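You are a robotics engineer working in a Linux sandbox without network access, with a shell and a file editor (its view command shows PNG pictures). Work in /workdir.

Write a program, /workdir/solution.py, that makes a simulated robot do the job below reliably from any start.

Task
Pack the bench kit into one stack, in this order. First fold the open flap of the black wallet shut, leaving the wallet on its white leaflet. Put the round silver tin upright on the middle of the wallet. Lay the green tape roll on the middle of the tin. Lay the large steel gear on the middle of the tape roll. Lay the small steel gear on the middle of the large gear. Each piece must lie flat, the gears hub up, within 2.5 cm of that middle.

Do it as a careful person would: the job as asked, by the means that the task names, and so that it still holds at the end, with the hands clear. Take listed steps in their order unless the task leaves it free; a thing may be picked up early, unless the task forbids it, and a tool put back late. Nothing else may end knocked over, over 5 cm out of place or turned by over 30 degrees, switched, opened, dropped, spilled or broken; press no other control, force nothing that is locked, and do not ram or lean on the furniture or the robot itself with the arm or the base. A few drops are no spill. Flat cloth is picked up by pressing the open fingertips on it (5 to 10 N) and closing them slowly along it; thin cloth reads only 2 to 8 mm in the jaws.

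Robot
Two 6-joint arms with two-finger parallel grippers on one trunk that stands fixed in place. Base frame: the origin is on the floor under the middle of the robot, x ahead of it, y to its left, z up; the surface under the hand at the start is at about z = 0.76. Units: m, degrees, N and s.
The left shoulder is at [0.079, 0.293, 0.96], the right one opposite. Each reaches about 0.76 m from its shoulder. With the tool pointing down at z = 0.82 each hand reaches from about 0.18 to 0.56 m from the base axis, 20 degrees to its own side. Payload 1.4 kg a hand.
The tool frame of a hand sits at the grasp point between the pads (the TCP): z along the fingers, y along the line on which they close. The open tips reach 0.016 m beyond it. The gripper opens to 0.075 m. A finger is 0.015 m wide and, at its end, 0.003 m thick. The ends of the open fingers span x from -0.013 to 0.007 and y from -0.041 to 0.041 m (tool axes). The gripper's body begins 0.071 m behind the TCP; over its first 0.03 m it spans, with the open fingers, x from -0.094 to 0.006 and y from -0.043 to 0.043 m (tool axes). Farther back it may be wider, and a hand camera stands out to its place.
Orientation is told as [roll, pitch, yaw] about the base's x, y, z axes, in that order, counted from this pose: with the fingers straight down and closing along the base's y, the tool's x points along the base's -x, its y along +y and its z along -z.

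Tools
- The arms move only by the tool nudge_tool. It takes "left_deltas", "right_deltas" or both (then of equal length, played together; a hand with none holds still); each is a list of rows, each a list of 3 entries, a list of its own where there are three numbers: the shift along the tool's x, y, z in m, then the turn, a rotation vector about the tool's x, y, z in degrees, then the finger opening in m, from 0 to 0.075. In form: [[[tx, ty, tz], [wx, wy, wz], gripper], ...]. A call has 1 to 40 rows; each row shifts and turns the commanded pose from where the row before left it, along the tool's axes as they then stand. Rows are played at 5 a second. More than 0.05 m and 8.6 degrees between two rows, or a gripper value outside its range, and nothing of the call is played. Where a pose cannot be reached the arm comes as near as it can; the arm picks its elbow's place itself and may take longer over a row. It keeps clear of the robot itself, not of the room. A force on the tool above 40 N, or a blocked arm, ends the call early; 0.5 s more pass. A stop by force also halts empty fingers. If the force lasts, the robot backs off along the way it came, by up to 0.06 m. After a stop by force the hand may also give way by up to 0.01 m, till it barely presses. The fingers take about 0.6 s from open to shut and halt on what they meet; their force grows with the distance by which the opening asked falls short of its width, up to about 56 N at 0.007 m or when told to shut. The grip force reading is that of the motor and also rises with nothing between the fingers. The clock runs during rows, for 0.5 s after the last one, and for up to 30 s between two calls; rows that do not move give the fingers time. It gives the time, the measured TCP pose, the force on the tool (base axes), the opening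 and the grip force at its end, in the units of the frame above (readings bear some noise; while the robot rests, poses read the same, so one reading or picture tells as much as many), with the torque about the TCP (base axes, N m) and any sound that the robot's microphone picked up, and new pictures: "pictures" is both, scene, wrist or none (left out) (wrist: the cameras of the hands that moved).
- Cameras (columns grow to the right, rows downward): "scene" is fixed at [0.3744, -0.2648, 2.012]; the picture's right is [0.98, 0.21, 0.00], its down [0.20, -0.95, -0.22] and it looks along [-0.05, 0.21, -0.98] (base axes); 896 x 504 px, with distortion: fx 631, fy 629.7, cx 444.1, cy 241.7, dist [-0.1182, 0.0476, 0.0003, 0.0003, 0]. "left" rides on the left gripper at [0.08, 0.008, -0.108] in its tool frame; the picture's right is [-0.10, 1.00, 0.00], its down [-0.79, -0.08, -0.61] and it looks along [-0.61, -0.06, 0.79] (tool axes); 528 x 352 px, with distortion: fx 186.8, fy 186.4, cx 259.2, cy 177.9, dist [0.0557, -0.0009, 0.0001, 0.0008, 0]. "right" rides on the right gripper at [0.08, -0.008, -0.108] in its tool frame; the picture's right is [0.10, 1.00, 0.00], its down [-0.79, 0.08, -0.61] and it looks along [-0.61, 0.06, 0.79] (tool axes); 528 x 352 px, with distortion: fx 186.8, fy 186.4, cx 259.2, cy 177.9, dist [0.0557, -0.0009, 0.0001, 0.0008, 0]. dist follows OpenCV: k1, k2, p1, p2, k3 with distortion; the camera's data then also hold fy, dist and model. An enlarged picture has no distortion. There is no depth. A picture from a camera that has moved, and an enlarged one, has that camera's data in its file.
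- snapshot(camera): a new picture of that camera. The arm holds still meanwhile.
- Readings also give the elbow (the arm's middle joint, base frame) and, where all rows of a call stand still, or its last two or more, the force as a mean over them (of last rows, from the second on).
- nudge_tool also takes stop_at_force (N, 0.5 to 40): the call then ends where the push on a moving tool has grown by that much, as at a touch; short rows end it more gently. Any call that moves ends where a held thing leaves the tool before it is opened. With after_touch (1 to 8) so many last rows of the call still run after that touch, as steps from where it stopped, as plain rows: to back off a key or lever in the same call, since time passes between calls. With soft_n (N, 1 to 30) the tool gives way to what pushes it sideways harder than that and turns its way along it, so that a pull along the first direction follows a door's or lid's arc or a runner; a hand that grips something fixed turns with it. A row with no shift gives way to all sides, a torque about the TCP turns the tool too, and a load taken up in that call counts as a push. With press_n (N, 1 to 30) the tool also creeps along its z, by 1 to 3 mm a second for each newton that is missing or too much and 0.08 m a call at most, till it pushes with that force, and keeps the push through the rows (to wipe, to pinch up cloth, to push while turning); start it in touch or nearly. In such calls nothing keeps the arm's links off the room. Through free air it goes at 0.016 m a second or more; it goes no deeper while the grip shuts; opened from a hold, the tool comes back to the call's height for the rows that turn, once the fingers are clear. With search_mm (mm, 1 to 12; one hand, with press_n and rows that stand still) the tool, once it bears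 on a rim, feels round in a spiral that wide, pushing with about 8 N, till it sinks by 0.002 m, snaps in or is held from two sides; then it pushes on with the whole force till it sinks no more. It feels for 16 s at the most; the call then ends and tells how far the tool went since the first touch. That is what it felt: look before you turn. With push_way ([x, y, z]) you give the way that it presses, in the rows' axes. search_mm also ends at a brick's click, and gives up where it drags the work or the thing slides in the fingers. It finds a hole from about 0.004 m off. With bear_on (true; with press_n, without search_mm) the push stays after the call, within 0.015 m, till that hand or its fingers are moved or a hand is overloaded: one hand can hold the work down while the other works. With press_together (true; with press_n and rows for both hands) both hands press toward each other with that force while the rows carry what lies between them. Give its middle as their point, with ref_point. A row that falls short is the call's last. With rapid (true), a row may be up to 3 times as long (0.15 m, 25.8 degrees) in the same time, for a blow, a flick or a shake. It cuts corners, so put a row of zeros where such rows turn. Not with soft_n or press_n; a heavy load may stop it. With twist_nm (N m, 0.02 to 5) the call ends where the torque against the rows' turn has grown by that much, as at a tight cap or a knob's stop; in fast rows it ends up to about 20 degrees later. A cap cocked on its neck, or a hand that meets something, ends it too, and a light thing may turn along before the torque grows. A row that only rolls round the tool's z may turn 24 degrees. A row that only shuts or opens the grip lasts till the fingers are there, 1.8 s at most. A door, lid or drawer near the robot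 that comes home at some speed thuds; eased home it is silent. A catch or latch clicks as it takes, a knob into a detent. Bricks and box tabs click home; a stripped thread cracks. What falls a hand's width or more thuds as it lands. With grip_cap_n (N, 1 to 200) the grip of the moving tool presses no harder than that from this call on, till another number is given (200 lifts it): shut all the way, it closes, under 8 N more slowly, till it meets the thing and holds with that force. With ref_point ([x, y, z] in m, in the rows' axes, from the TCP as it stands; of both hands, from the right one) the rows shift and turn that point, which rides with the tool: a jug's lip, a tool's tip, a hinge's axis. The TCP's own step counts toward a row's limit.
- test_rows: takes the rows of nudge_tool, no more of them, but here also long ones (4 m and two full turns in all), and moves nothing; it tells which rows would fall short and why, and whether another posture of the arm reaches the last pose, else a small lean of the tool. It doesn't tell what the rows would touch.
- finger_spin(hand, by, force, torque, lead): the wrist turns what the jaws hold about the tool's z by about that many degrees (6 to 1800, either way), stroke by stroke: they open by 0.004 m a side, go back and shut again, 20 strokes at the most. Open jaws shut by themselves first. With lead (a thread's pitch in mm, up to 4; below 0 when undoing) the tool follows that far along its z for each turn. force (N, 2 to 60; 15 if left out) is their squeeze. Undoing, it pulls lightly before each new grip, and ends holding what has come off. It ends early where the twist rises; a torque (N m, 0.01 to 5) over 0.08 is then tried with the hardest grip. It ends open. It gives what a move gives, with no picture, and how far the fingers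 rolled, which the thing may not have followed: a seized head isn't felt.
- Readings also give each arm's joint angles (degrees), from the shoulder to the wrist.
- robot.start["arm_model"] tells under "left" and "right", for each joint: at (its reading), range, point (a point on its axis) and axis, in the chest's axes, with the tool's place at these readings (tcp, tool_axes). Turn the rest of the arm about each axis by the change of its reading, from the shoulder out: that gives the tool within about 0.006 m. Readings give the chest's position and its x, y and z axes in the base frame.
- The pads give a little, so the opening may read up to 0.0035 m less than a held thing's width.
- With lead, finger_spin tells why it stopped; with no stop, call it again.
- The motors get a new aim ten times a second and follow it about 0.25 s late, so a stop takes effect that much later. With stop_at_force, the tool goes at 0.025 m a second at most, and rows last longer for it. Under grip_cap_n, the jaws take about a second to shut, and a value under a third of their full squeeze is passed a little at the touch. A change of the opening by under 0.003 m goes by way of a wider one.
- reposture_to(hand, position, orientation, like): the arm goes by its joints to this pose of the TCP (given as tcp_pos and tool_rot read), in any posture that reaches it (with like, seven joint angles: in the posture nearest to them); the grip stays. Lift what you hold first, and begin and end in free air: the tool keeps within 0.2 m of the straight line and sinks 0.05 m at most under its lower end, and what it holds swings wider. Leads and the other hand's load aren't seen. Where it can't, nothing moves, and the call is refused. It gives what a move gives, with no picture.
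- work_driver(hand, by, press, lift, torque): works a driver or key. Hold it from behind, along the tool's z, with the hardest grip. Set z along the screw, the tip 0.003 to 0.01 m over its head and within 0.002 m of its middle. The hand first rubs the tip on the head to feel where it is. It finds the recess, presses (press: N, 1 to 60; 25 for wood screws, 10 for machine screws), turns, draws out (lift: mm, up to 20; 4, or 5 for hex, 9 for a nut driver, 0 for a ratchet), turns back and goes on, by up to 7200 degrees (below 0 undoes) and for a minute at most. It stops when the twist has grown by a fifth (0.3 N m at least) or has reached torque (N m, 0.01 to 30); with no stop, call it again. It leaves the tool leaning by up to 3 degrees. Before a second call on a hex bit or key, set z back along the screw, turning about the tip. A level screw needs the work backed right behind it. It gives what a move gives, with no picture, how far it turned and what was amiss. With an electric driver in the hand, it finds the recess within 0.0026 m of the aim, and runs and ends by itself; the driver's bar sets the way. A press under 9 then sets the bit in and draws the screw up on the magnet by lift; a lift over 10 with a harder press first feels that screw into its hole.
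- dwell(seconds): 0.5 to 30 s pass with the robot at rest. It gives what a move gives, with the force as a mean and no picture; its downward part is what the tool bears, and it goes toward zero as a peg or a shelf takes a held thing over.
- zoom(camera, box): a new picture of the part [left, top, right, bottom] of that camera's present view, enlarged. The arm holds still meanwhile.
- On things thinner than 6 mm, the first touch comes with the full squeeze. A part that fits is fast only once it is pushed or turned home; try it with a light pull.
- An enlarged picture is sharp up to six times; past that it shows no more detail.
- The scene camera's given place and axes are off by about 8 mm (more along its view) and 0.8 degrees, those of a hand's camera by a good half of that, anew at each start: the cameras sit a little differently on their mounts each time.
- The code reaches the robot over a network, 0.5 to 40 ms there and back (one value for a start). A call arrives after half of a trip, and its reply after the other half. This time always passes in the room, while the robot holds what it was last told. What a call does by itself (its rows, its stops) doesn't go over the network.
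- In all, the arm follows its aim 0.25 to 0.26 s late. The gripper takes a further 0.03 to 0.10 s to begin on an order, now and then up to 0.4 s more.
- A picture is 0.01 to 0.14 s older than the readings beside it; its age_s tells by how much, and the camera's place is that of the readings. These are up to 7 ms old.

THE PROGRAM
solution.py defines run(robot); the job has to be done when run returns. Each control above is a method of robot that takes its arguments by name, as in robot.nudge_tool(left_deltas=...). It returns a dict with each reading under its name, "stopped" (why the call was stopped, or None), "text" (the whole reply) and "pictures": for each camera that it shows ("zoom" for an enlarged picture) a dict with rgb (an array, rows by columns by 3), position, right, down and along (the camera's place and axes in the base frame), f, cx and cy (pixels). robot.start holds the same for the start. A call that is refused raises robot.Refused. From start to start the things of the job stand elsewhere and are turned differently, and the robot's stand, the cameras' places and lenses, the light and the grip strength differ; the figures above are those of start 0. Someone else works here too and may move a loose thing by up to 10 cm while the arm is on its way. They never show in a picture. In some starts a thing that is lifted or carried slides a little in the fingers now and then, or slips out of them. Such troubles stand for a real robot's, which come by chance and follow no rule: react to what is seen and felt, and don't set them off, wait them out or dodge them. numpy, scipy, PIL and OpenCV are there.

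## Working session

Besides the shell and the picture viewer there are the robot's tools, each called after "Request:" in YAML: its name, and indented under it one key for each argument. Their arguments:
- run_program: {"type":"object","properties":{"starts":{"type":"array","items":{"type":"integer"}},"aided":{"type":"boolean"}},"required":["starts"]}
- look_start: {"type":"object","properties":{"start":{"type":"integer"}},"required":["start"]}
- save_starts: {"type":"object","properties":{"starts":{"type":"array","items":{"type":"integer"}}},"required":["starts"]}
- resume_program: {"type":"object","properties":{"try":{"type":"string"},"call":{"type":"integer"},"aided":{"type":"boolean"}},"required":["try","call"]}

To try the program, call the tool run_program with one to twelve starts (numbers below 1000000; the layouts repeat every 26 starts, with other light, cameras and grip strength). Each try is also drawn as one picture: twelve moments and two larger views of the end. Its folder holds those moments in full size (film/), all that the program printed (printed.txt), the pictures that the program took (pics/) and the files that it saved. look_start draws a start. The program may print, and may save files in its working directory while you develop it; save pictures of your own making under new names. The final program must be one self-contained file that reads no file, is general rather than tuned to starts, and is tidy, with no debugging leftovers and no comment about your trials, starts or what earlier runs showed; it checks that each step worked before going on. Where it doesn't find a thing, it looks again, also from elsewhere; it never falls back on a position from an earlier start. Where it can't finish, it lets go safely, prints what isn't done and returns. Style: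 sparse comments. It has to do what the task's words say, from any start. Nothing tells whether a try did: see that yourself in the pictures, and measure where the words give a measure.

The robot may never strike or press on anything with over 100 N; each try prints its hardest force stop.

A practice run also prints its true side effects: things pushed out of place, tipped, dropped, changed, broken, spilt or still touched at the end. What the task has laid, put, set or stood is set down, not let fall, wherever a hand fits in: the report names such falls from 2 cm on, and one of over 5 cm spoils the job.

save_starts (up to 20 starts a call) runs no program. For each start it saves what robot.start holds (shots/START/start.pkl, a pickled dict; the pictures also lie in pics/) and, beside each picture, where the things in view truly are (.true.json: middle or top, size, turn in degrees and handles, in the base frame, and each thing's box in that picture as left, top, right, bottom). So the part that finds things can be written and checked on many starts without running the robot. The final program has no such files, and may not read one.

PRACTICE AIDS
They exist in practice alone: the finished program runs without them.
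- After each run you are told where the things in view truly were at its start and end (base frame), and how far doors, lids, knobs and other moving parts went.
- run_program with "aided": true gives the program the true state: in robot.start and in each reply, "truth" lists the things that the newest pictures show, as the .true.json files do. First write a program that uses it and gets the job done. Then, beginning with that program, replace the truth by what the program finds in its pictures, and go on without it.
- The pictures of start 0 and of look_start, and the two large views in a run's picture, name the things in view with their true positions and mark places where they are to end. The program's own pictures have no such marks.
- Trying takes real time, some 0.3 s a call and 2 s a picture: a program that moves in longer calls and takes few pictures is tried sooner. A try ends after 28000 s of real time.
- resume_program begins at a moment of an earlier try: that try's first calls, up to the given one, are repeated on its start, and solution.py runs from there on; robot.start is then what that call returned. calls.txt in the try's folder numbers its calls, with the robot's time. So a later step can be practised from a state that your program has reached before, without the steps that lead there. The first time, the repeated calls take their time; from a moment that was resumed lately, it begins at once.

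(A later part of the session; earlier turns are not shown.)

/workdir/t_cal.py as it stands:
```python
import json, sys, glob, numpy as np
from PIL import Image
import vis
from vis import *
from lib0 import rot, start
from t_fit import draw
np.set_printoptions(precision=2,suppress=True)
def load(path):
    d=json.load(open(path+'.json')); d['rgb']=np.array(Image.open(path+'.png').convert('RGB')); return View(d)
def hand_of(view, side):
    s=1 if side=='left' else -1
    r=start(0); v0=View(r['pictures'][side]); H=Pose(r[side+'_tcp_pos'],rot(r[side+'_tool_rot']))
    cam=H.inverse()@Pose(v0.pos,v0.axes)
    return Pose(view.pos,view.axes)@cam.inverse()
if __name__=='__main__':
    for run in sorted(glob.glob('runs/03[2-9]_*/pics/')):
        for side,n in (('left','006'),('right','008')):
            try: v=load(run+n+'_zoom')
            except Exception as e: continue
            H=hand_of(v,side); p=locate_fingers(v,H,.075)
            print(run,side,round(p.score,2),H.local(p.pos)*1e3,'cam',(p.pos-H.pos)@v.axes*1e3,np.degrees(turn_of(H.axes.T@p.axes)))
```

Request:
run_program:
  starts: [194,195,196,197,198,199,200,201,202,203,204,205]

```text
start 194: the program ran to its end; ended at 488 s after 320 calls; force stops 0; side effects: none; picture: runs/056_start194/film.png
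truly, at the start (base frame, m): wallet flap middle [0.551, -0.061, 0.792], turned to 149.2 degrees (shut 0.0, open 175.0); grease tin middle [0.43, 0.2, 0.773], turned -90.0 degrees; wallet middle [0.476, 0.01, 0.767], turned -43.0 degrees; insulating tape middle [0.309, -0.055, 0.769], turned -5.0 degrees; grease tin lid middle [0.43, 0.2, 0.784], turned -90.0 degrees; large spur gear middle [0.49, -0.277, 0.768], turned -141.0 degrees; small spur gear middle [0.34, 0.207, 0.768], turned -162.0 degrees; parts leaflet middle [0.484, 0.023, 0.762], its own corners [[0.375, 0.028, 0.76], [0.382, 0.018, 0.761], [0.496, 0.124, 0.763], [0.49, 0.133, 0.76]], 52% lying open; pinion middle [0.593, 0.221, 0.79], turned to -0.0 degrees (shut 0.0, open 360.0); motor lead middle [0.567, 0.256, 0.766]; five-way motor plug middle [0.562, 0.284, 0.764], turned -13.0 degrees; brass-pinion round stepper motor middle [0.592, 0.223, 0.771], turned -146.0 degrees; tester power key middle [0.564, -0.2, 0.814], slid to -0.0 (shut 0.0, open 0.002); hollow-ended pulley middle [0.588, 0.299, 0.79], turned to 0.0 degrees (shut 0.0, open 360.0); tester run key middle [0.564, -0.231, 0.814], slid to -0.0 (shut 0.0, open 0.002); ferrite-lead round stepper motor middle [0.59, 0.299, 0.77], turned -91.0 degrees
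truly, at the end (base frame, m): wallet flap middle [0.469, 0.013, 0.775], turned to -0.0 degrees (shut 0.0, open 175.0); grease tin middle [0.463, 0.019, 0.792], turned -109.0 degrees; insulating tape middle [0.464, 0.02, 0.817], turned -7.0 degrees; grease tin lid middle [0.463, 0.02, 0.803], turned -109.0 degrees; large spur gear middle [0.463, 0.021, 0.834], turned -105.0 degrees; small spur gear middle [0.463, 0.022, 0.85], turned 170.0 degrees; measuring jug middle [0.39, -0.48, 0.858], turned -90.0 degrees; ultrasonic bath timer knob middle [0.545, -0.474, 0.792], turned to 0.0 degrees (shut 0.0, open 270.0)
truly, parts that move: wallet flap turns from 0 (shut) to 175 (open) degrees: 149.2 at the start, -0 to 149.3 on the way, -0 at the end; pinion turns from 0 (shut) to 360 (open) degrees: -0 at the start, -0 to -0 on the way, -0 at the end; tester power key slides from 0 (shut) to 2 (open) mm: -0 at the start, -0 to -0 on the way, -0 at the end; hollow-ended pulley turns from 0 (shut) to 360 (open) degrees: 0 at the start, 0 to 0 on the way, 0 at the end; tester run key slides from 0 (shut) to 2 (open) mm: -0 at the start, -0 to -0 on the way, -0 at the end; ultrasonic bath timer knob turns from 0 (shut) to 270 (open) degrees: 0 at the start, 0 to 0 on the way, 0 at the end; tester speed dial turns from 0 (shut) to 120 (open) degrees: 0 at the start, 0 to 0 on the way, 0 at the end; tester ohm key slides from 0 (shut) to 2 (open) mm: -0 at the start, -0 to -0 on the way, -0 at the end
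The wallet is shut and all four pieces are stacked on it.

start 195: the program ran to its end; ended at 437 s after 290 calls; force stops 0; side effects: none; picture: runs/056_start195/film.png
truly, at the start (base frame, m): wallet flap middle [0.545, 0.074, 0.791], turned to 150.2 degrees (shut 0.0, open 175.0); grease tin middle [0.43, 0.1, 0.773], turned -90.0 degrees; wallet middle [0.549, -0.03, 0.767], turned 92.0 degrees; insulating tape middle [0.497, -0.258, 0.769], turned -9.0 degrees; grease tin lid middle [0.43, 0.1, 0.784], turned -90.0 degrees; large spur gear middle [0.456, -0.368, 0.768], turned -77.0 degrees; small spur gear middle [0.434, -0.09, 0.768], turned 29.0 degrees; phase wire middle [0.567, 0.38, 0.767]; brushed motor middle [0.574, 0.319, 0.779], turned 91.0 degrees; parts leaflet middle [0.534, -0.034, 0.762], its own corners [[0.609, -0.113, 0.76], [0.61, -0.101, 0.761], [0.455, -0.098, 0.763], [0.453, -0.108, 0.76]], 52% lying open; tester power key middle [0.564, -0.3, 0.814], slid to -0.0 (shut 0.0, open 0.002); motor bell middle [0.606, 0.4, 0.774], turned to 0.1 degrees (shut 0.0, open 360.0); brushless motor middle [0.605, 0.382, 0.775], turned 177.0 degrees; tester run key middle [0.564, -0.331, 0.814], slid to -0.0 (shut 0.0, open 0.002); rubber stamp middle [0.57, 0.63, 0.794], turned -90.0 degrees; tester speed dial middle [0.595, -0.31, 0.821], turned to 0.0 degrees (shut 0.0, open 120.0)
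truly, at the end (base frame, m): wallet flap middle [0.556, -0.037, 0.775], turned to -0.0 degrees (shut 0.0, open 175.0); grease tin middle [0.557, -0.043, 0.792], turned -114.0 degrees; wallet middle [0.556, -0.037, 0.765], turned 100.0 degrees; insulating tape middle [0.555, -0.041, 0.817], turned 15.0 degrees; grease tin lid middle [0.557, -0.043, 0.803], turned -114.0 degrees; large spur gear middle [0.555, -0.044, 0.834], turned -36.0 degrees; small spur gear middle [0.555, -0.046, 0.85], turned 43.0 degrees; measuring jug middle [0.39, -0.58, 0.858], turned -90.0 degrees; vice jaw middle [0.25, 0.99, 0.83], slid to 0.0 (shut 0.0, open 0.08); vice screw bar middle [0.175, 0.99, 0.806], turned to 0.0 degrees (shut 0.0, open 200.0); ultrasonic bath timer knob middle [0.545, -0.574, 0.792], turned to 0.0 degrees (shut 0.0, open 270.0)
truly, parts that move: wallet flap turns from 0 (shut) to 175 (open) degrees: 150.2 at the start, -0 to 151.2 on the way, -0 at the end; tester power key slides from 0 (shut) to 2 (open) mm: -0 at the start, -0 to -0 on the way, -0 at the end; motor bell turns from 0 (shut) to 360 (open) degrees: 0.1 at the start, 0.1 to 0.1 on the way, 0.1 at the end; tester run key slides from 0 (shut) to 2 (open) mm: -0 at the start, -0 to -0 on the way, -0 at the end; tester speed dial turns from 0 (shut) to 120 (open) degrees: 0 at the start, 0 to 0 on the way, 0 at the end; large flanged pulley turns from 0 (shut) to 360 (open) degrees: 0 at the start, 0 to 0 on the way, 0 at the end; ultrasonic bath timer knob turns from 0 (shut) to 270 (open) degrees: 0 at the start, 0 to 0 on the way, 0 at the end; vice jaw slides from 0 (shut) to 80 (open) mm: 0 at the start, 0 to 0 on the way, 0 at the end
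The wallet is shut and all four pieces are stacked on it.

start 196: the program ran to its end; ended at 454 s after 302 calls; force stops 0; side effects: none; picture: runs/056_start196/film.png
truly, at the start (base frame, m): wallet flap middle [0.621, -0.026, 0.791], turned to 149.7 degrees (shut 0.0, open 175.0); grease tin middle [0.48, 0.1, 0.773], turned -90.0 degrees; wallet middle [0.541, -0.092, 0.767], turned 40.0 degrees; insulating tape middle [0.507, -0.338, 0.769], turned 28.0 degrees; grease tin lid middle [0.48, 0.1, 0.784], turned -90.0 degrees; large spur gear middle [0.433, -0.238, 0.768], turned 19.0 degrees; small spur gear middle [0.349, -0.118, 0.768], turned 70.0 degrees; tester power key middle [0.614, -0.3, 0.814], slid to -0.0 (shut 0.0, open 0.002); tester run key middle [0.614, -0.331, 0.814], slid to -0.0 (shut 0.0, open 0.002); parts leaflet middle [0.529, -0.082, 0.762], its own corners [[0.511, -0.19, 0.76], [0.521, -0.184, 0.761], [0.43, -0.058, 0.763], [0.421, -0.062, 0.76]], 52% lying open; phase wire middle [0.617, 0.385, 0.766]; phase wire middle [0.617, 0.38, 0.767]; tester ohm key middle [0.614, -0.362, 0.814], slid to -0.0 (shut 0.0, open 0.002); tester speed dial middle [0.645, -0.31, 0.821], turned to 0.0 degrees (shut 0.0, open 120.0); brushed motor middle [0.624, 0.319, 0.779], turned 91.0 degrees; motor bell middle [0.656, 0.4, 0.774], turned to 0.1 degrees (shut 0.0, open 360.0)
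truly, at the end (base frame, m): wallet flap middle [0.553, -0.087, 0.775], turned to -0.0 degrees (shut 0.0, open 175.0); grease tin middle [0.544, -0.092, 0.792], turned -110.0 degrees; wallet middle [0.553, -0.087, 0.765], turned 46.0 degrees; insulating tape middle [0.546, -0.094, 0.817], turned 56.0 degrees; grease tin lid middle [0.544, -0.092, 0.803], turned -110.0 degrees; large spur gear middle [0.546, -0.094, 0.834], turned 3.0 degrees; small spur gear middle [0.545, -0.095, 0.85], turned 76.0 degrees; measuring jug middle [0.44, -0.58, 0.858], turned -90.0 degrees; vice screw bar middle [0.225, 0.99, 0.806], turned to 0.0 degrees (shut 0.0, open 200.0); vice jaw middle [0.3, 0.99, 0.83], slid to 0.0 (shut 0.0, open 0.08)
truly, parts that move: wallet flap turns from 0 (shut) to 175 (open) degrees: 149.7 at the start, -0 to 164.5 on the way, -0 at the end; tester power key slides from 0 (shut) to 2 (open) mm: -0 at the start, -0 to -0 on the way, -0 at the end; tester run key slides from 0 (shut) to 2 (open) mm: -0 at the start, -0 to -0 on the way, -0 at the end; tester ohm key slides from 0 (shut) to 2 (open) mm: -0 at the start, -0 to -0 on the way, -0 at the end; tester speed dial turns from 0 (shut) to 120 (open) degrees: 0 at the start, 0 to 0 on the way, 0 at the end; motor bell turns from 0 (shut) to 360 (open) degrees: 0.1 at the start, 0.1 to 0.1 on the way, 0.1 at the end; large flanged pulley turns from 0 (shut) to 360 (open) degrees: 0 at the start, 0 to 0 on the way, 0 at the end; vice screw bar turns from 0 (shut) to 200 (open) degrees: 0 at the start, 0 to 0 on the way, 0 at the end
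The wallet is shut and all four pieces are stacked on it.

start 197: the program ran to its end; ended at 886 s after 555 calls; force stops 0; side effects: none; picture: runs/056_start197/film.png
truly, at the start (base frame, m): wallet flap middle [0.628, 0.097, 0.791], turned to 150.6 degrees (shut 0.0, open 175.0); grease tin middle [0.48, 0.2, 0.773], turned -90.0 degrees; wallet middle [0.602, -0.004, 0.767], turned 76.0 degrees; insulating tape middle [0.39, -0.2, 0.769], turned -79.0 degrees; grease tin lid middle [0.48, 0.2, 0.784], turned -90.0 degrees; large spur gear middle [0.514, -0.227, 0.768], turned 116.0 degrees; small spur gear middle [0.429, 0.008, 0.768], turned -84.0 degrees; motor lead middle [0.617, 0.256, 0.766]; pinion middle [0.643, 0.221, 0.79], turned to -0.0 degrees (shut 0.0, open 360.0); five-way motor plug middle [0.612, 0.284, 0.764], turned -13.0 degrees; parts leaflet middle [0.587, -0.003, 0.762], its own corners [[0.636, -0.1, 0.76], [0.641, -0.09, 0.76], [0.493, -0.042, 0.764], [0.488, -0.051, 0.76]], 52% lying open; brass-pinion round stepper motor middle [0.642, 0.222, 0.771], turned -146.0 degrees; hollow-ended pulley middle [0.638, 0.299, 0.79], turned to 0.0 degrees (shut 0.0, open 360.0); ferrite-lead round stepper motor middle [0.64, 0.299, 0.77], turned -91.0 degrees; tester power key middle [0.614, -0.2, 0.814], slid to -0.0 (shut 0.0, open 0.002); tester run key middle [0.614, -0.231, 0.814], slid to -0.0 (shut 0.0, open 0.002)
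truly, at the end (base frame, m): wallet flap middle [0.607, -0.011, 0.775], turned to -0.0 degrees (shut 0.0, open 175.0); grease tin middle [0.594, -0.015, 0.792], turned -132.0 degrees; wallet middle [0.607, -0.011, 0.765], turned 75.0 degrees; insulating tape middle [0.599, -0.016, 0.817], turned -49.0 degrees; grease tin lid middle [0.594, -0.015, 0.803], turned -132.0 degrees; large spur gear middle [0.598, -0.019, 0.834], turned 131.0 degrees; small spur gear middle [0.596, -0.021, 0.85], turned -99.0 degrees; measuring jug middle [0.44, -0.48, 0.858], turned -90.0 degrees
truly, parts that move: wallet flap turns from 0 (shut) to 175 (open) degrees: 150.6 at the start, -0 to 153.1 on the way, -0 at the end; pinion turns from 0 (shut) to 360 (open) degrees: -0 at the start, -0 to -0 on the way, -0 at the end; hollow-ended pulley turns from 0 (shut) to 360 (open) degrees: 0 at the start, 0 to 0 on the way, 0 at the end; tester power key slides from 0 (shut) to 2 (open) mm: -0 at the start, -0 to -0 on the way, -0 at the end; tester run key slides from 0 (shut) to 2 (open) mm: -0 at the start, -0 to -0 on the way, -0 at the end; pinion turns from 0 (shut) to 360 (open) degrees: -0 at the start, -0 to -0 on the way, -0 at the end; end-stop lever turns from 0 (shut) to 8 (open) degrees: -0 at the start, -0 to -0 on the way, -0 at the end; pinion turns from 0 (shut) to 360 (open) degrees: -0 at the start, -0 to -0 on the way, -0 at the end
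The wallet is shut and all four pieces are stacked on it.

start 198: the program ran to its end; ended at 481 s after 321 calls; force stops 0; side effects: none; picture: runs/056_start198/film.png
truly, at the start (base frame, m): wallet flap middle [0.62, -0.057, 0.791], turned to 149.8 degrees (shut 0.0, open 175.0); grease tin middle [0.43, 0.2, 0.773], turned -90.0 degrees; wallet middle [0.565, 0.031, 0.767], turned -58.0 degrees; insulating tape middle [0.314, -0.04, 0.769], turned -133.0 degrees; grease tin lid middle [0.43, 0.2, 0.784], turned -90.0 degrees; large spur gear middle [0.411, -0.207, 0.768], turned -150.0 degrees; small spur gear middle [0.399, -0.038, 0.768], turned -75.0 degrees; tester power key middle [0.564, -0.2, 0.814], slid to -0.0 (shut 0.0, open 0.002); tester run key middle [0.564, -0.231, 0.814], slid to -0.0 (shut 0.0, open 0.002); tester ohm key middle [0.564, -0.262, 0.814], slid to -0.0 (shut 0.0, open 0.002); tester speed dial middle [0.595, -0.21, 0.821], turned to 0.0 degrees (shut 0.0, open 120.0); tester direction knob middle [0.595, -0.258, 0.821], turned to 0.0 degrees (shut 0.0, open 60.0); stepper tester middle [0.6, -0.18, 0.786], turned -90.0 degrees; measuring jug middle [0.39, -0.48, 0.858], turned -90.0 degrees; parts leaflet middle [0.576, 0.041, 0.762], its own corners [[0.472, 0.074, 0.76], [0.477, 0.063, 0.76], [0.613, 0.136, 0.764], [0.611, 0.146, 0.76]], 52% lying open; pinion middle [0.593, 0.221, 0.79], turned to -0.0 degrees (shut 0.0, open 360.0)
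truly, at the end (base frame, m): wallet flap middle [0.567, 0.041, 0.775], turned to -0.0 degrees (shut 0.0, open 175.0); grease tin middle [0.561, 0.05, 0.792], turned -114.0 degrees; wallet middle [0.567, 0.041, 0.765], turned -62.0 degrees; insulating tape middle [0.563, 0.051, 0.817], turned -118.0 degrees; grease tin lid middle [0.561, 0.05, 0.803], turned -114.0 degrees; large spur gear middle [0.561, 0.05, 0.834], turned -131.0 degrees; small spur gear middle [0.561, 0.052, 0.85], turned -54.0 degrees; measuring jug middle [0.39, -0.48, 0.858], turned -90.0 degrees
truly, parts that move: wallet flap turns from 0 (shut) to 175 (open) degrees: 149.8 at the start, -0 to 149.8 on the way, -0 at the end; tester power key slides from 0 (shut) to 2 (open) mm: -0 at the start, -0 to -0 on the way, -0 at the end; tester run key slides from 0 (shut) to 2 (open) mm: -0 at the start, -0 to -0 on the way, -0 at the end; tester ohm key slides from 0 (shut) to 2 (open) mm: -0 at the start, -0 to -0 on the way, -0 at the end; tester speed dial turns from 0 (shut) to 120 (open) degrees: 0 at the start, 0 to 0 on the way, 0 at the end; tester direction knob turns from 0 (shut) to 60 (open) degrees: 0 at the start, 0 to 0 on the way, 0 at the end; pinion turns from 0 (shut) to 360 (open) degrees: -0 at the start, -0 to -0 on the way, -0 at the end; ultrasonic bath timer knob turns from 0 (shut) to 270 (open) degrees: 0 at the start, 0 to 0 on the way, 0 at the end
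The wallet is shut and all four pieces are stacked on it.

start 199: the program ran to its end; ended at 477 s after 314 calls; force stops 0; side effects: none; picture: runs/056_start199/film.png
truly, at the start (base frame, m): wallet flap middle [0.704, 0.08, 0.792], turned to 149.2 degrees (shut 0.0, open 175.0); grease tin middle [0.48, 0.2, 0.773], turned -90.0 degrees; wallet middle [0.601, 0.08, 0.767], turned 0.0 degrees; insulating tape middle [0.424, -0.013, 0.769], turned -135.0 degrees; grease tin lid middle [0.48, 0.2, 0.784], turned -90.0 degrees; large spur gear middle [0.465, -0.206, 0.768], turned -170.0 degrees; small spur gear middle [0.49, 0.076, 0.768], turned 28.0 degrees; parts leaflet middle [0.598, 0.095, 0.762], its own corners [[0.515, 0.024, 0.76], [0.527, 0.022, 0.761], [0.538, 0.177, 0.763], [0.528, 0.18, 0.76]], 52% lying open; motor lead middle [0.617, 0.256, 0.766]; five-way motor plug middle [0.612, 0.284, 0.764], turned -13.0 degrees; pinion middle [0.643, 0.221, 0.79], turned to -0.0 degrees (shut 0.0, open 360.0); brass-pinion round stepper motor middle [0.642, 0.222, 0.771], turned -146.0 degrees; hollow-ended pulley middle [0.638, 0.299, 0.79], turned to 0.0 degrees (shut 0.0, open 360.0); ferrite-lead round stepper motor middle [0.64, 0.299, 0.77], turned -91.0 degrees; tester power key middle [0.614, -0.2, 0.814], slid to -0.0 (shut 0.0, open 0.002); tester run key middle [0.614, -0.231, 0.814], slid to -0.0 (shut 0.0, open 0.002)
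truly, at the end (base frame, m): wallet flap middle [0.609, 0.068, 0.775], turned to -0.0 degrees (shut 0.0, open 175.0); grease tin middle [0.6, 0.068, 0.792], turned -102.0 degrees; wallet middle [0.609, 0.068, 0.765], turned 9.0 degrees; insulating tape middle [0.599, 0.067, 0.817], turned -136.0 degrees; grease tin lid middle [0.599, 0.068, 0.803], turned -102.0 degrees; large spur gear middle [0.599, 0.066, 0.834], turned -144.0 degrees; small spur gear middle [0.598, 0.065, 0.85], turned 31.0 degrees; measuring jug middle [0.44, -0.48, 0.858], turned -90.0 degrees
truly, parts that move: wallet flap turns from 0 (shut) to 175 (open) degrees: 149.2 at the start, -0 to 151.6 on the way, -0 at the end; pinion turns from 0 (shut) to 360 (open) degrees: -0 at the start, -0 to -0 on the way, -0 at the end; hollow-ended pulley turns from 0 (shut) to 360 (open) degrees: 0 at the start, 0 to 0 on the way, 0 at the end; tester power key slides from 0 (shut) to 2 (open) mm: -0 at the start, -0 to -0 on the way, -0 at the end; tester run key slides from 0 (shut) to 2 (open) mm: -0 at the start, -0 to -0 on the way, -0 at the end; end-stop lever turns from 0 (shut) to 8 (open) degrees: -0 at the start, -0 to -0 on the way, -0 at the end; pinion turns from 0 (shut) to 360 (open) degrees: -0 at the start, -0 to -0 on the way, -0 at the end; pinion turns from 0 (shut) to 360 (open) degrees: -0 at the start, -0 to -0 on the way, 0 at the end
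The wallet is shut and all four pieces are stacked on it.

start 200: the program ran to its end; ended at 468 s after 305 calls; force stops 0; side effects: none; picture: runs/056_start200/film.png
truly, at the start (base frame, m): wallet flap middle [0.574, -0.101, 0.789], turned to 150.9 degrees (shut 0.0, open 175.0); grease tin middle [0.43, 0.1, 0.773], turned -90.0 degrees; wallet middle [0.573, 0.004, 0.768], turned -89.0 degrees; insulating tape middle [0.323, -0.262, 0.769], turned -37.0 degrees; grease tin lid middle [0.43, 0.1, 0.784], turned -90.0 degrees; large spur gear middle [0.448, -0.121, 0.768], turned 32.0 degrees; small spur gear middle [0.328, -0.12, 0.768], turned -89.0 degrees; tester power key middle [0.564, -0.3, 0.814], slid to -0.0 (shut 0.0, open 0.002); tester run key middle [0.564, -0.331, 0.814], slid to -0.0 (shut 0.0, open 0.002); tester ohm key middle [0.564, -0.362, 0.814], slid to -0.0 (shut 0.0, open 0.002); tester speed dial middle [0.595, -0.31, 0.821], turned to 0.0 degrees (shut 0.0, open 120.0); tester direction knob middle [0.595, -0.358, 0.821], turned to 0.0 degrees (shut 0.0, open 60.0); stepper tester middle [0.6, -0.28, 0.786], turned -90.0 degrees; measuring jug middle [0.39, -0.58, 0.858], turned -90.0 degrees; motor lead middle [0.567, 0.156, 0.766]; pinion middle [0.593, 0.121, 0.79], turned to -0.0 degrees (shut 0.0, open 360.0)
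truly, at the end (base frame, m): wallet flap middle [0.578, 0.008, 0.775], turned to -0.0 degrees (shut 0.0, open 175.0); wallet middle [0.578, 0.008, 0.765], turned -90.0 degrees; insulating tape middle [0.58, 0.008, 0.817], turned -29.0 degrees; grease tin lid middle [0.578, 0.005, 0.803], turned -106.0 degrees; large spur gear middle [0.577, 0.009, 0.834], turned 49.0 degrees; small spur gear middle [0.576, 0.011, 0.85], turned -61.0 degrees; measuring jug middle [0.39, -0.58, 0.858], turned -90.0 degrees; vice jaw middle [0.25, 0.99, 0.83], slid to 0.0 (shut 0.0, open 0.08); rubber stamp middle [0.57, 0.63, 0.794], turned -90.0 degrees; ultrasonic bath timer knob middle [0.545, -0.574, 0.792], turned to 0.0 degrees (shut 0.0, open 270.0)
truly, parts that move: wallet flap turns from 0 (shut) to 175 (open) degrees: 150.9 at the start, -0 to 152 on the way, -0 at the end; tester power key slides from 0 (shut) to 2 (open) mm: -0 at the start, -0 to -0 on the way, -0 at the end; tester run key slides from 0 (shut) to 2 (open) mm: -0 at the start, -0 to -0 on the way, -0 at the end; tester ohm key slides from 0 (shut) to 2 (open) mm: -0 at the start, -0 to -0 on the way, -0 at the end; tester speed dial turns from 0 (shut) to 120 (open) degrees: 0 at the start, 0 to 0 on the way, 0 at the end; tester direction knob turns from 0 (shut) to 60 (open) degrees: 0 at the start, 0 to 0 on the way, 0 at the end; pinion turns from 0 (shut) to 360 (open) degrees: -0 at the start, -0 to -0 on the way, -0 at the end; ultrasonic bath timer knob turns from 0 (shut) to 270 (open) degrees: 0 at the start, 0 to 0 on the way, 0 at the end
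The wallet is shut and all four pieces are stacked on it.

start 201: the program ran to its end; ended at 450 s after 303 calls; force stops 0; side effects: none; picture: runs/056_start201/film.png
truly, at the start (base frame, m): wallet flap middle [0.692, 0.093, 0.791], turned to 150.4 degrees (shut 0.0, open 175.0); grease tin middle [0.48, 0.2, 0.773], turned -90.0 degrees; wallet middle [0.591, 0.069, 0.767], turned 13.0 degrees; insulating tape middle [0.446, -0.246, 0.769], turned -132.0 degrees; grease tin lid middle [0.48, 0.2, 0.784], turned -90.0 degrees; large spur gear middle [0.539, -0.174, 0.768], turned 158.0 degrees; small spur gear middle [0.458, 0.014, 0.768], turned 148.0 degrees; tester power key middle [0.614, -0.2, 0.814], slid to -0.0 (shut 0.0, open 0.002); tester run key middle [0.614, -0.231, 0.814], slid to -0.0 (shut 0.0, open 0.002); tester ohm key middle [0.614, -0.262, 0.814], slid to -0.0 (shut 0.0, open 0.002); tester speed dial middle [0.645, -0.21, 0.821], turned to 0.0 degrees (shut 0.0, open 120.0); tester direction knob middle [0.645, -0.258, 0.821], turned to 0.0 degrees (shut 0.0, open 60.0); measuring jug middle [0.44, -0.48, 0.858], turned -90.0 degrees; parts leaflet middle [0.585, 0.083, 0.762], its own corners [[0.521, -0.006, 0.76], [0.533, -0.005, 0.761], [0.507, 0.148, 0.763], [0.496, 0.149, 0.76]], 52% lying open; stepper tester middle [0.65, -0.18, 0.786], turned -90.0 degrees; motor lead middle [0.617, 0.256, 0.766]
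truly, at the end (base frame, m): wallet flap middle [0.603, 0.063, 0.775], turned to -0.0 degrees (shut 0.0, open 175.0); grease tin middle [0.597, 0.061, 0.792], turned -101.0 degrees; wallet middle [0.603, 0.063, 0.765], turned 16.0 degrees; insulating tape middle [0.598, 0.06, 0.817], turned -105.0 degrees; grease tin lid middle [0.597, 0.061, 0.803], turned -101.0 degrees; large spur gear middle [0.597, 0.063, 0.834], turned -169.0 degrees; small spur gear middle [0.596, 0.064, 0.85], turned 165.0 degrees; measuring jug middle [0.44, -0.48, 0.858], turned -90.0 degrees
truly, parts that move: wallet flap turns from 0 (shut) to 175 (open) degrees: 150.4 at the start, -0 to 150.4 on the way, -0 at the end; tester power key slides from 0 (shut) to 2 (open) mm: -0 at the start, -0 to -0 on the way, -0 at the end; tester run key slides from 0 (shut) to 2 (open) mm: -0 at the start, -0 to -0 on the way, -0 at the end; tester ohm key slides from 0 (shut) to 2 (open) mm: -0 at the start, -0 to -0 on the way, -0 at the end; tester speed dial turns from 0 (shut) to 120 (open) degrees: 0 at the start, 0 to 0 on the way, 0 at the end; tester direction knob turns from 0 (shut) to 60 (open) degrees: 0 at the start, 0 to 0 on the way, 0 at the end; pinion turns from 0 (shut) to 360 (open) degrees: -0 at the start, -0 to -0 on the way, -0 at the end; pinion turns from 0 (shut) to 360 (open) degrees: -0 at the start, -0 to -0 on the way, -0 at the end
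The wallet is shut and all four pieces are stacked on it.

start 202: the program ran to its end; ended at 909 s after 573 calls; force stops 0; side effects: none; picture: runs/056_start202/film.png
truly, at the start (base frame, m): wallet flap middle [0.705, -0.002, 0.792], turned to 149.7 degrees (shut 0.0, open 175.0); grease tin middle [0.48, 0.2, 0.773], turned -90.0 degrees; wallet middle [0.61, 0.039, 0.767], turned -23.0 degrees; insulating tape middle [0.384, -0.125, 0.769], turned -99.0 degrees; grease tin lid middle [0.48, 0.2, 0.784], turned -90.0 degrees; large spur gear middle [0.534, -0.227, 0.768], turned -117.0 degrees; small spur gear middle [0.458, -0.028, 0.768], turned 103.0 degrees; tester power key middle [0.614, -0.2, 0.814], slid to -0.0 (shut 0.0, open 0.002); tester run key middle [0.614, -0.231, 0.814], slid to -0.0 (shut 0.0, open 0.002); parts leaflet middle [0.613, 0.054, 0.762], its own corners [[0.509, 0.021, 0.76], [0.519, 0.015, 0.761], [0.59, 0.153, 0.763], [0.581, 0.159, 0.76]], 52% lying open; tester ohm key middle [0.614, -0.262, 0.814], slid to -0.0 (shut 0.0, open 0.002); tester speed dial middle [0.645, -0.21, 0.821], turned to 0.0 degrees (shut 0.0, open 120.0); measuring jug middle [0.44, -0.48, 0.858], turned -90.0 degrees; pinion middle [0.643, 0.221, 0.79], turned to -0.0 degrees (shut 0.0, open 360.0); motor lead middle [0.617, 0.256, 0.766]; tester direction knob middle [0.645, -0.258, 0.821], turned to 0.0 degrees (shut 0.0, open 60.0)
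truly, at the end (base frame, m): wallet flap middle [0.638, 0.027, 0.776], turned to -0.0 degrees (shut 0.0, open 175.0); grease tin middle [0.626, 0.029, 0.793], turned -102.0 degrees; wallet middle [0.638, 0.027, 0.766], turned -8.0 degrees; insulating tape middle [0.627, 0.033, 0.817], turned -101.0 degrees; grease tin lid middle [0.626, 0.03, 0.804], turned -102.0 degrees; large spur gear middle [0.62, 0.029, 0.835], turned -92.0 degrees; small spur gear middle [0.616, 0.031, 0.851], turned 119.0 degrees; measuring jug middle [0.44, -0.48, 0.858], turned -90.0 degrees
truly, parts that move: wallet flap turns from 0 (shut) to 175 (open) degrees: 149.7 at the start, -0 to 151.4 on the way, -0 at the end; tester power key slides from 0 (shut) to 2 (open) mm: -0 at the start, -0 to -0 on the way, -0 at the end; tester run key slides from 0 (shut) to 2 (open) mm: -0 at the start, -0 to -0 on the way, -0 at the end; tester ohm key slides from 0 (shut) to 2 (open) mm: -0 at the start, -0 to -0 on the way, -0 at the end; tester speed dial turns from 0 (shut) to 120 (open) degrees: 0 at the start, 0 to 0 on the way, 0 at the end; pinion turns from 0 (shut) to 360 (open) degrees: -0 at the start, -0 to -0 on the way, -0 at the end; tester direction knob turns from 0 (shut) to 60 (open) degrees: 0 at the start, 0 to 0 on the way, 0 at the end; pinion turns from 0 (shut) to 360 (open) degrees: -0 at the start, -0 to -0 on the way, -0 at the end
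The wallet is shut and all four pieces are stacked on it.

start 203: the program ran to its end; ended at 401 s after 277 calls; force stops 0; side effects: none; picture: runs/056_start203/film.png
truly, at the start (base frame, m): wallet flap middle [0.693, -0.034, 0.792], turned to 149.2 degrees (shut 0.0, open 175.0); grease tin middle [0.48, 0.1, 0.773], turned -90.0 degrees; wallet middle [0.601, -0.081, 0.767], turned 27.0 degrees; insulating tape middle [0.466, -0.142, 0.769], turned 41.0 degrees; grease tin lid middle [0.48, 0.1, 0.784], turned -90.0 degrees; large spur gear middle [0.415, -0.273, 0.768], turned 166.0 degrees; small spur gear middle [0.386, 0.048, 0.768], turned 120.0 degrees; tester power key middle [0.614, -0.3, 0.814], slid to -0.0 (shut 0.0, open 0.002); tester run key middle [0.614, -0.331, 0.814], slid to -0.0 (shut 0.0, open 0.002); tester ohm key middle [0.614, -0.362, 0.814], slid to -0.0 (shut 0.0, open 0.002); motor lead middle [0.617, 0.156, 0.766]; tester speed dial middle [0.645, -0.31, 0.821], turned to 0.0 degrees (shut 0.0, open 120.0); five-way motor plug middle [0.612, 0.184, 0.764], turned -13.0 degrees; parts leaflet middle [0.591, -0.069, 0.762], its own corners [[0.55, -0.17, 0.76], [0.562, -0.167, 0.761], [0.5, -0.024, 0.763], [0.49, -0.026, 0.76]], 52% lying open; pinion middle [0.643, 0.121, 0.79], turned to -0.0 degrees (shut 0.0, open 360.0); brass-pinion round stepper motor middle [0.642, 0.122, 0.771], turned -146.0 degrees
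truly, at the end (base frame, m): wallet flap middle [0.601, -0.087, 0.775], turned to -0.0 degrees (shut 0.0, open 175.0); grease tin middle [0.592, -0.091, 0.792], turned -114.0 degrees; wallet middle [0.601, -0.087, 0.765], turned 33.0 degrees; insulating tape middle [0.59, -0.093, 0.817], turned 39.0 degrees; grease tin lid middle [0.592, -0.091, 0.803], turned -114.0 degrees; large spur gear middle [0.59, -0.092, 0.834], turned -180.0 degrees; small spur gear middle [0.588, -0.093, 0.85], turned 93.0 degrees; measuring jug middle [0.44, -0.58, 0.858], turned -90.0 degrees; vice screw bar middle [0.225, 0.99, 0.806], turned to 0.0 degrees (shut 0.0, open 200.0); vice jaw middle [0.3, 0.99, 0.83], slid to 0.0 (shut 0.0, open 0.08)
truly, parts that move: wallet flap turns from 0 (shut) to 175 (open) degrees: 149.2 at the start, -0 to 149.4 on the way, -0 at the end; tester power key slides from 0 (shut) to 2 (open) mm: -0 at the start, -0 to -0 on the way, -0 at the end; tester run key slides from 0 (shut) to 2 (open) mm: -0 at the start, -0 to -0 on the way, -0 at the end; tester ohm key slides from 0 (shut) to 2 (open) mm: -0 at the start, -0 to -0 on the way, -0 at the end; tester speed dial turns from 0 (shut) to 120 (open) degrees: 0 at the start, 0 to 0 on the way, 0 at the end; pinion turns from 0 (shut) to 360 (open) degrees: -0 at the start, -0 to -0 on the way, -0 at the end; tester direction knob turns from 0 (shut) to 60 (open) degrees: 0 at the start, 0 to 0 on the way, 0 at the end; vice screw bar turns from 0 (shut) to 200 (open) degrees: 0 at the start, 0 to 0 on the way, 0 at the end
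The wallet is shut and all four pieces are stacked on it.

start 204: the program ran to its end; ended at 465 s after 292 calls; force stops 0; side effects: none; picture: runs/056_start204/film.png
truly, at the start (base frame, m): wallet flap middle [0.495, -0.142, 0.792], turned to 149.2 degrees (shut 0.0, open 175.0); grease tin middle [0.43, 0.15, 0.773], turned -90.0 degrees; wallet middle [0.474, -0.041, 0.767], turned -78.0 degrees; insulating tape middle [0.425, -0.276, 0.769], turned -137.0 degrees; grease tin lid middle [0.43, 0.15, 0.784], turned -90.0 degrees; large spur gear middle [0.387, -0.176, 0.768], turned 106.0 degrees; small spur gear middle [0.354, -0.041, 0.768], turned 121.0 degrees; tester ohm key middle [0.564, -0.312, 0.814], slid to -0.0 (shut 0.0, open 0.002); tester run key middle [0.564, -0.281, 0.814], slid to -0.0 (shut 0.0, open 0.002); measuring jug middle [0.39, -0.53, 0.858], turned -90.0 degrees; tester power key middle [0.564, -0.25, 0.814], slid to -0.0 (shut 0.0, open 0.002); tester direction knob middle [0.595, -0.308, 0.821], turned to 0.0 degrees (shut 0.0, open 60.0); tester speed dial middle [0.595, -0.26, 0.821], turned to 0.0 degrees (shut 0.0, open 120.0); parts leaflet middle [0.488, -0.035, 0.762], its own corners [[0.401, 0.031, 0.76], [0.402, 0.019, 0.761], [0.555, 0.041, 0.763], [0.556, 0.051, 0.76]], 52% lying open; stepper tester middle [0.6, -0.23, 0.786], turned -90.0 degrees; pinion middle [0.593, 0.171, 0.79], turned to -0.0 degrees (shut 0.0, open 360.0)
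truly, at the end (base frame, m): wallet flap middle [0.472, -0.028, 0.775], turned to -0.0 degrees (shut 0.0, open 175.0); wallet middle [0.472, -0.028, 0.765], turned -79.0 degrees; insulating tape middle [0.471, -0.017, 0.817], turned -105.0 degrees; grease tin lid middle [0.466, -0.02, 0.803], turned -103.0 degrees; large spur gear middle [0.467, -0.018, 0.834], turned 122.0 degrees; small spur gear middle [0.466, -0.019, 0.85], turned 142.0 degrees; measuring jug middle [0.39, -0.53, 0.858], turned -90.0 degrees; ultrasonic bath power button middle [0.552, -0.585, 0.786], slid to -0.0 (shut 0.0, open 0.002); ultrasonic bath timer knob middle [0.545, -0.524, 0.792], turned to 0.0 degrees (shut 0.0, open 270.0)
truly, parts that move: wallet flap turns from 0 (shut) to 175 (open) degrees: 149.2 at the start, -0 to 151.1 on the way, -0 at the end; tester ohm key slides from 0 (shut) to 2 (open) mm: -0 at the start, -0 to -0 on the way, -0 at the end; tester run key slides from 0 (shut) to 2 (open) mm: -0 at the start, -0 to -0 on the way, -0 at the end; tester power key slides from 0 (shut) to 2 (open) mm: -0 at the start, -0 to -0 on the way, -0 at the end; tester direction knob turns from 0 (shut) to 60 (open) degrees: 0 at the start, 0 to 0 on the way, 0 at the end; tester speed dial turns from 0 (shut) to 120 (open) degrees: 0 at the start, 0 to 0 on the way, 0 at the end; pinion turns from 0 (shut) to 360 (open) degrees: -0 at the start, -0 to -0 on the way, -0 at the end; ultrasonic bath timer knob turns from 0 (shut) to 270 (open) degrees: 0 at the start, 0 to 0 on the way, 0 at the end
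The wallet is shut and all four pieces are stacked on it.

start 205: the program ran to its end; ended at 551 s after 352 calls; force stops 0; side effects: none; picture: runs/056_start205/film.png
truly, at the start (base frame, m): wallet flap middle [0.615, 0.008, 0.792], turned to 149.7 degrees (shut 0.0, open 175.0); grease tin middle [0.48, 0.15, 0.773], turned -90.0 degrees; wallet middle [0.513, -0.012, 0.767], turned 11.0 degrees; insulating tape middle [0.402, -0.205, 0.769], turned 44.0 degrees; grease tin lid middle [0.48, 0.15, 0.784], turned -90.0 degrees; large spur gear middle [0.495, -0.247, 0.768], turned 105.0 degrees; small spur gear middle [0.354, 0.166, 0.768], turned 154.0 degrees; parts leaflet middle [0.507, 0.002, 0.762], its own corners [[0.44, -0.084, 0.76], [0.452, -0.084, 0.761], [0.432, 0.07, 0.763], [0.421, 0.071, 0.76]], 52% lying open; tester power key middle [0.614, -0.25, 0.814], slid to -0.0 (shut 0.0, open 0.002); tester run key middle [0.614, -0.281, 0.814], slid to -0.0 (shut 0.0, open 0.002); tester ohm key middle [0.614, -0.312, 0.814], slid to -0.0 (shut 0.0, open 0.002); tester speed dial middle [0.645, -0.26, 0.821], turned to 0.0 degrees (shut 0.0, open 120.0); tester direction knob middle [0.645, -0.308, 0.821], turned to 0.0 degrees (shut 0.0, open 60.0); stepper tester middle [0.65, -0.23, 0.786], turned -90.0 degrees; measuring jug middle [0.44, -0.53, 0.858], turned -90.0 degrees; motor lead middle [0.617, 0.206, 0.766]
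truly, at the end (base frame, m): wallet flap middle [0.52, -0.018, 0.775], turned to -0.0 degrees (shut 0.0, open 175.0); grease tin middle [0.508, -0.019, 0.792], turned -104.0 degrees; wallet middle [0.52, -0.018, 0.765], turned 15.0 degrees; insulating tape middle [0.508, -0.023, 0.817], turned 64.0 degrees; grease tin lid middle [0.508, -0.019, 0.803], turned -104.0 degrees; large spur gear middle [0.506, -0.023, 0.834], turned 136.0 degrees; small spur gear middle [0.504, -0.024, 0.85], turned 144.0 degrees; measuring jug middle [0.44, -0.53, 0.858], turned -90.0 degrees
truly, parts that move: wallet flap turns from 0 (shut) to 175 (open) degrees: 149.7 at the start, -0 to 149.7 on the way, -0 at the end; tester power key slides from 0 (shut) to 2 (open) mm: -0 at the start, -0 to -0 on the way, -0 at the end; tester run key slides from 0 (shut) to 2 (open) mm: -0 at the start, -0 to -0 on the way, -0 at the end; tester ohm key slides from 0 (shut) to 2 (open) mm: -0 at the start, -0 to -0 on the way, -0 at the end; tester speed dial turns from 0 (shut) to 120 (open) degrees: 0 at the start, 0 to 0 on the way, 0 at the end; tester direction knob turns from 0 (shut) to 60 (open) degrees: 0 at the start, 0 to 0 on the way, 0 at the end; pinion turns from 0 (shut) to 360 (open) degrees: -0 at the start, -0 to -0 on the way, -0 at the end; end-stop lever turns from 0 (shut) to 8 (open) degrees: -0 at the start, -0 to -0 on the way, -0 at the end
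The wallet is shut and all four pieces are stacked on it.
```

```bash
cd /workdir && cat ends.py && python3 ends.py 056 && for d in runs/056_*; do echo $d $(grep -c test_rows $d/calls.txt) $(cat $d/printed.txt | tr '\n' ' '); done
```

```text
import sys,glob,json,numpy as np
from PIL import Image, ImageDraw
from t_cal import load
tiles=[]
for d in sorted(glob.glob('runs/%s_start*'%sys.argv[1]),key=lambda d:int(d.split('start')[1])):
    z=sorted(glob.glob(d+'/pics/*_zoom.png'),key=lambda f:int(f.split('/')[-1].split('_')[0]))[-1]
    im=Image.open(z).convert('RGB'); w,h=im.size; im=im.crop((w//2-h//2,0,w//2+h//2,h)).resize((300,300))
    ImageDraw.Draw(im).text((4,4),d.split('_')[1],fill=(255,0,0)); tiles.append(np.array(im))
tiles+=[0*tiles[0]]*(-len(tiles)%4)
Image.fromarray(np.vstack([np.hstack(tiles[i:i+4]) for i in range(0,len(tiles),4)])).save('m.png')
runs/056_start194 5 The wallet is shut and all four pieces are stacked on it.
runs/056_start195 4 The wallet is shut and all four pieces are stacked on it.
runs/056_start196 4 The wallet is shut and all four pieces are stacked on it.
runs/056_start197 6 The wallet is shut and all four pieces are stacked on it.
runs/056_start198 5 The wallet is shut and all four pieces are stacked on it.
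runs/056_start199 5 The wallet is shut and all four pieces are stacked on it.
runs/056_start200 5 The wallet is shut and all four pieces are stacked on it.
runs/056_start201 4 The wallet is shut and all four pieces are stacked on it.
runs/056_start202 5 The wallet is shut and all four pieces are stacked on it.
runs/056_start203 4 The wallet is shut and all four pieces are stacked on it.
runs/056_start204 5 The wallet is shut and all four pieces are stacked on it.
runs/056_start205 4 The wallet is shut and all four pieces are stacked on it.
```

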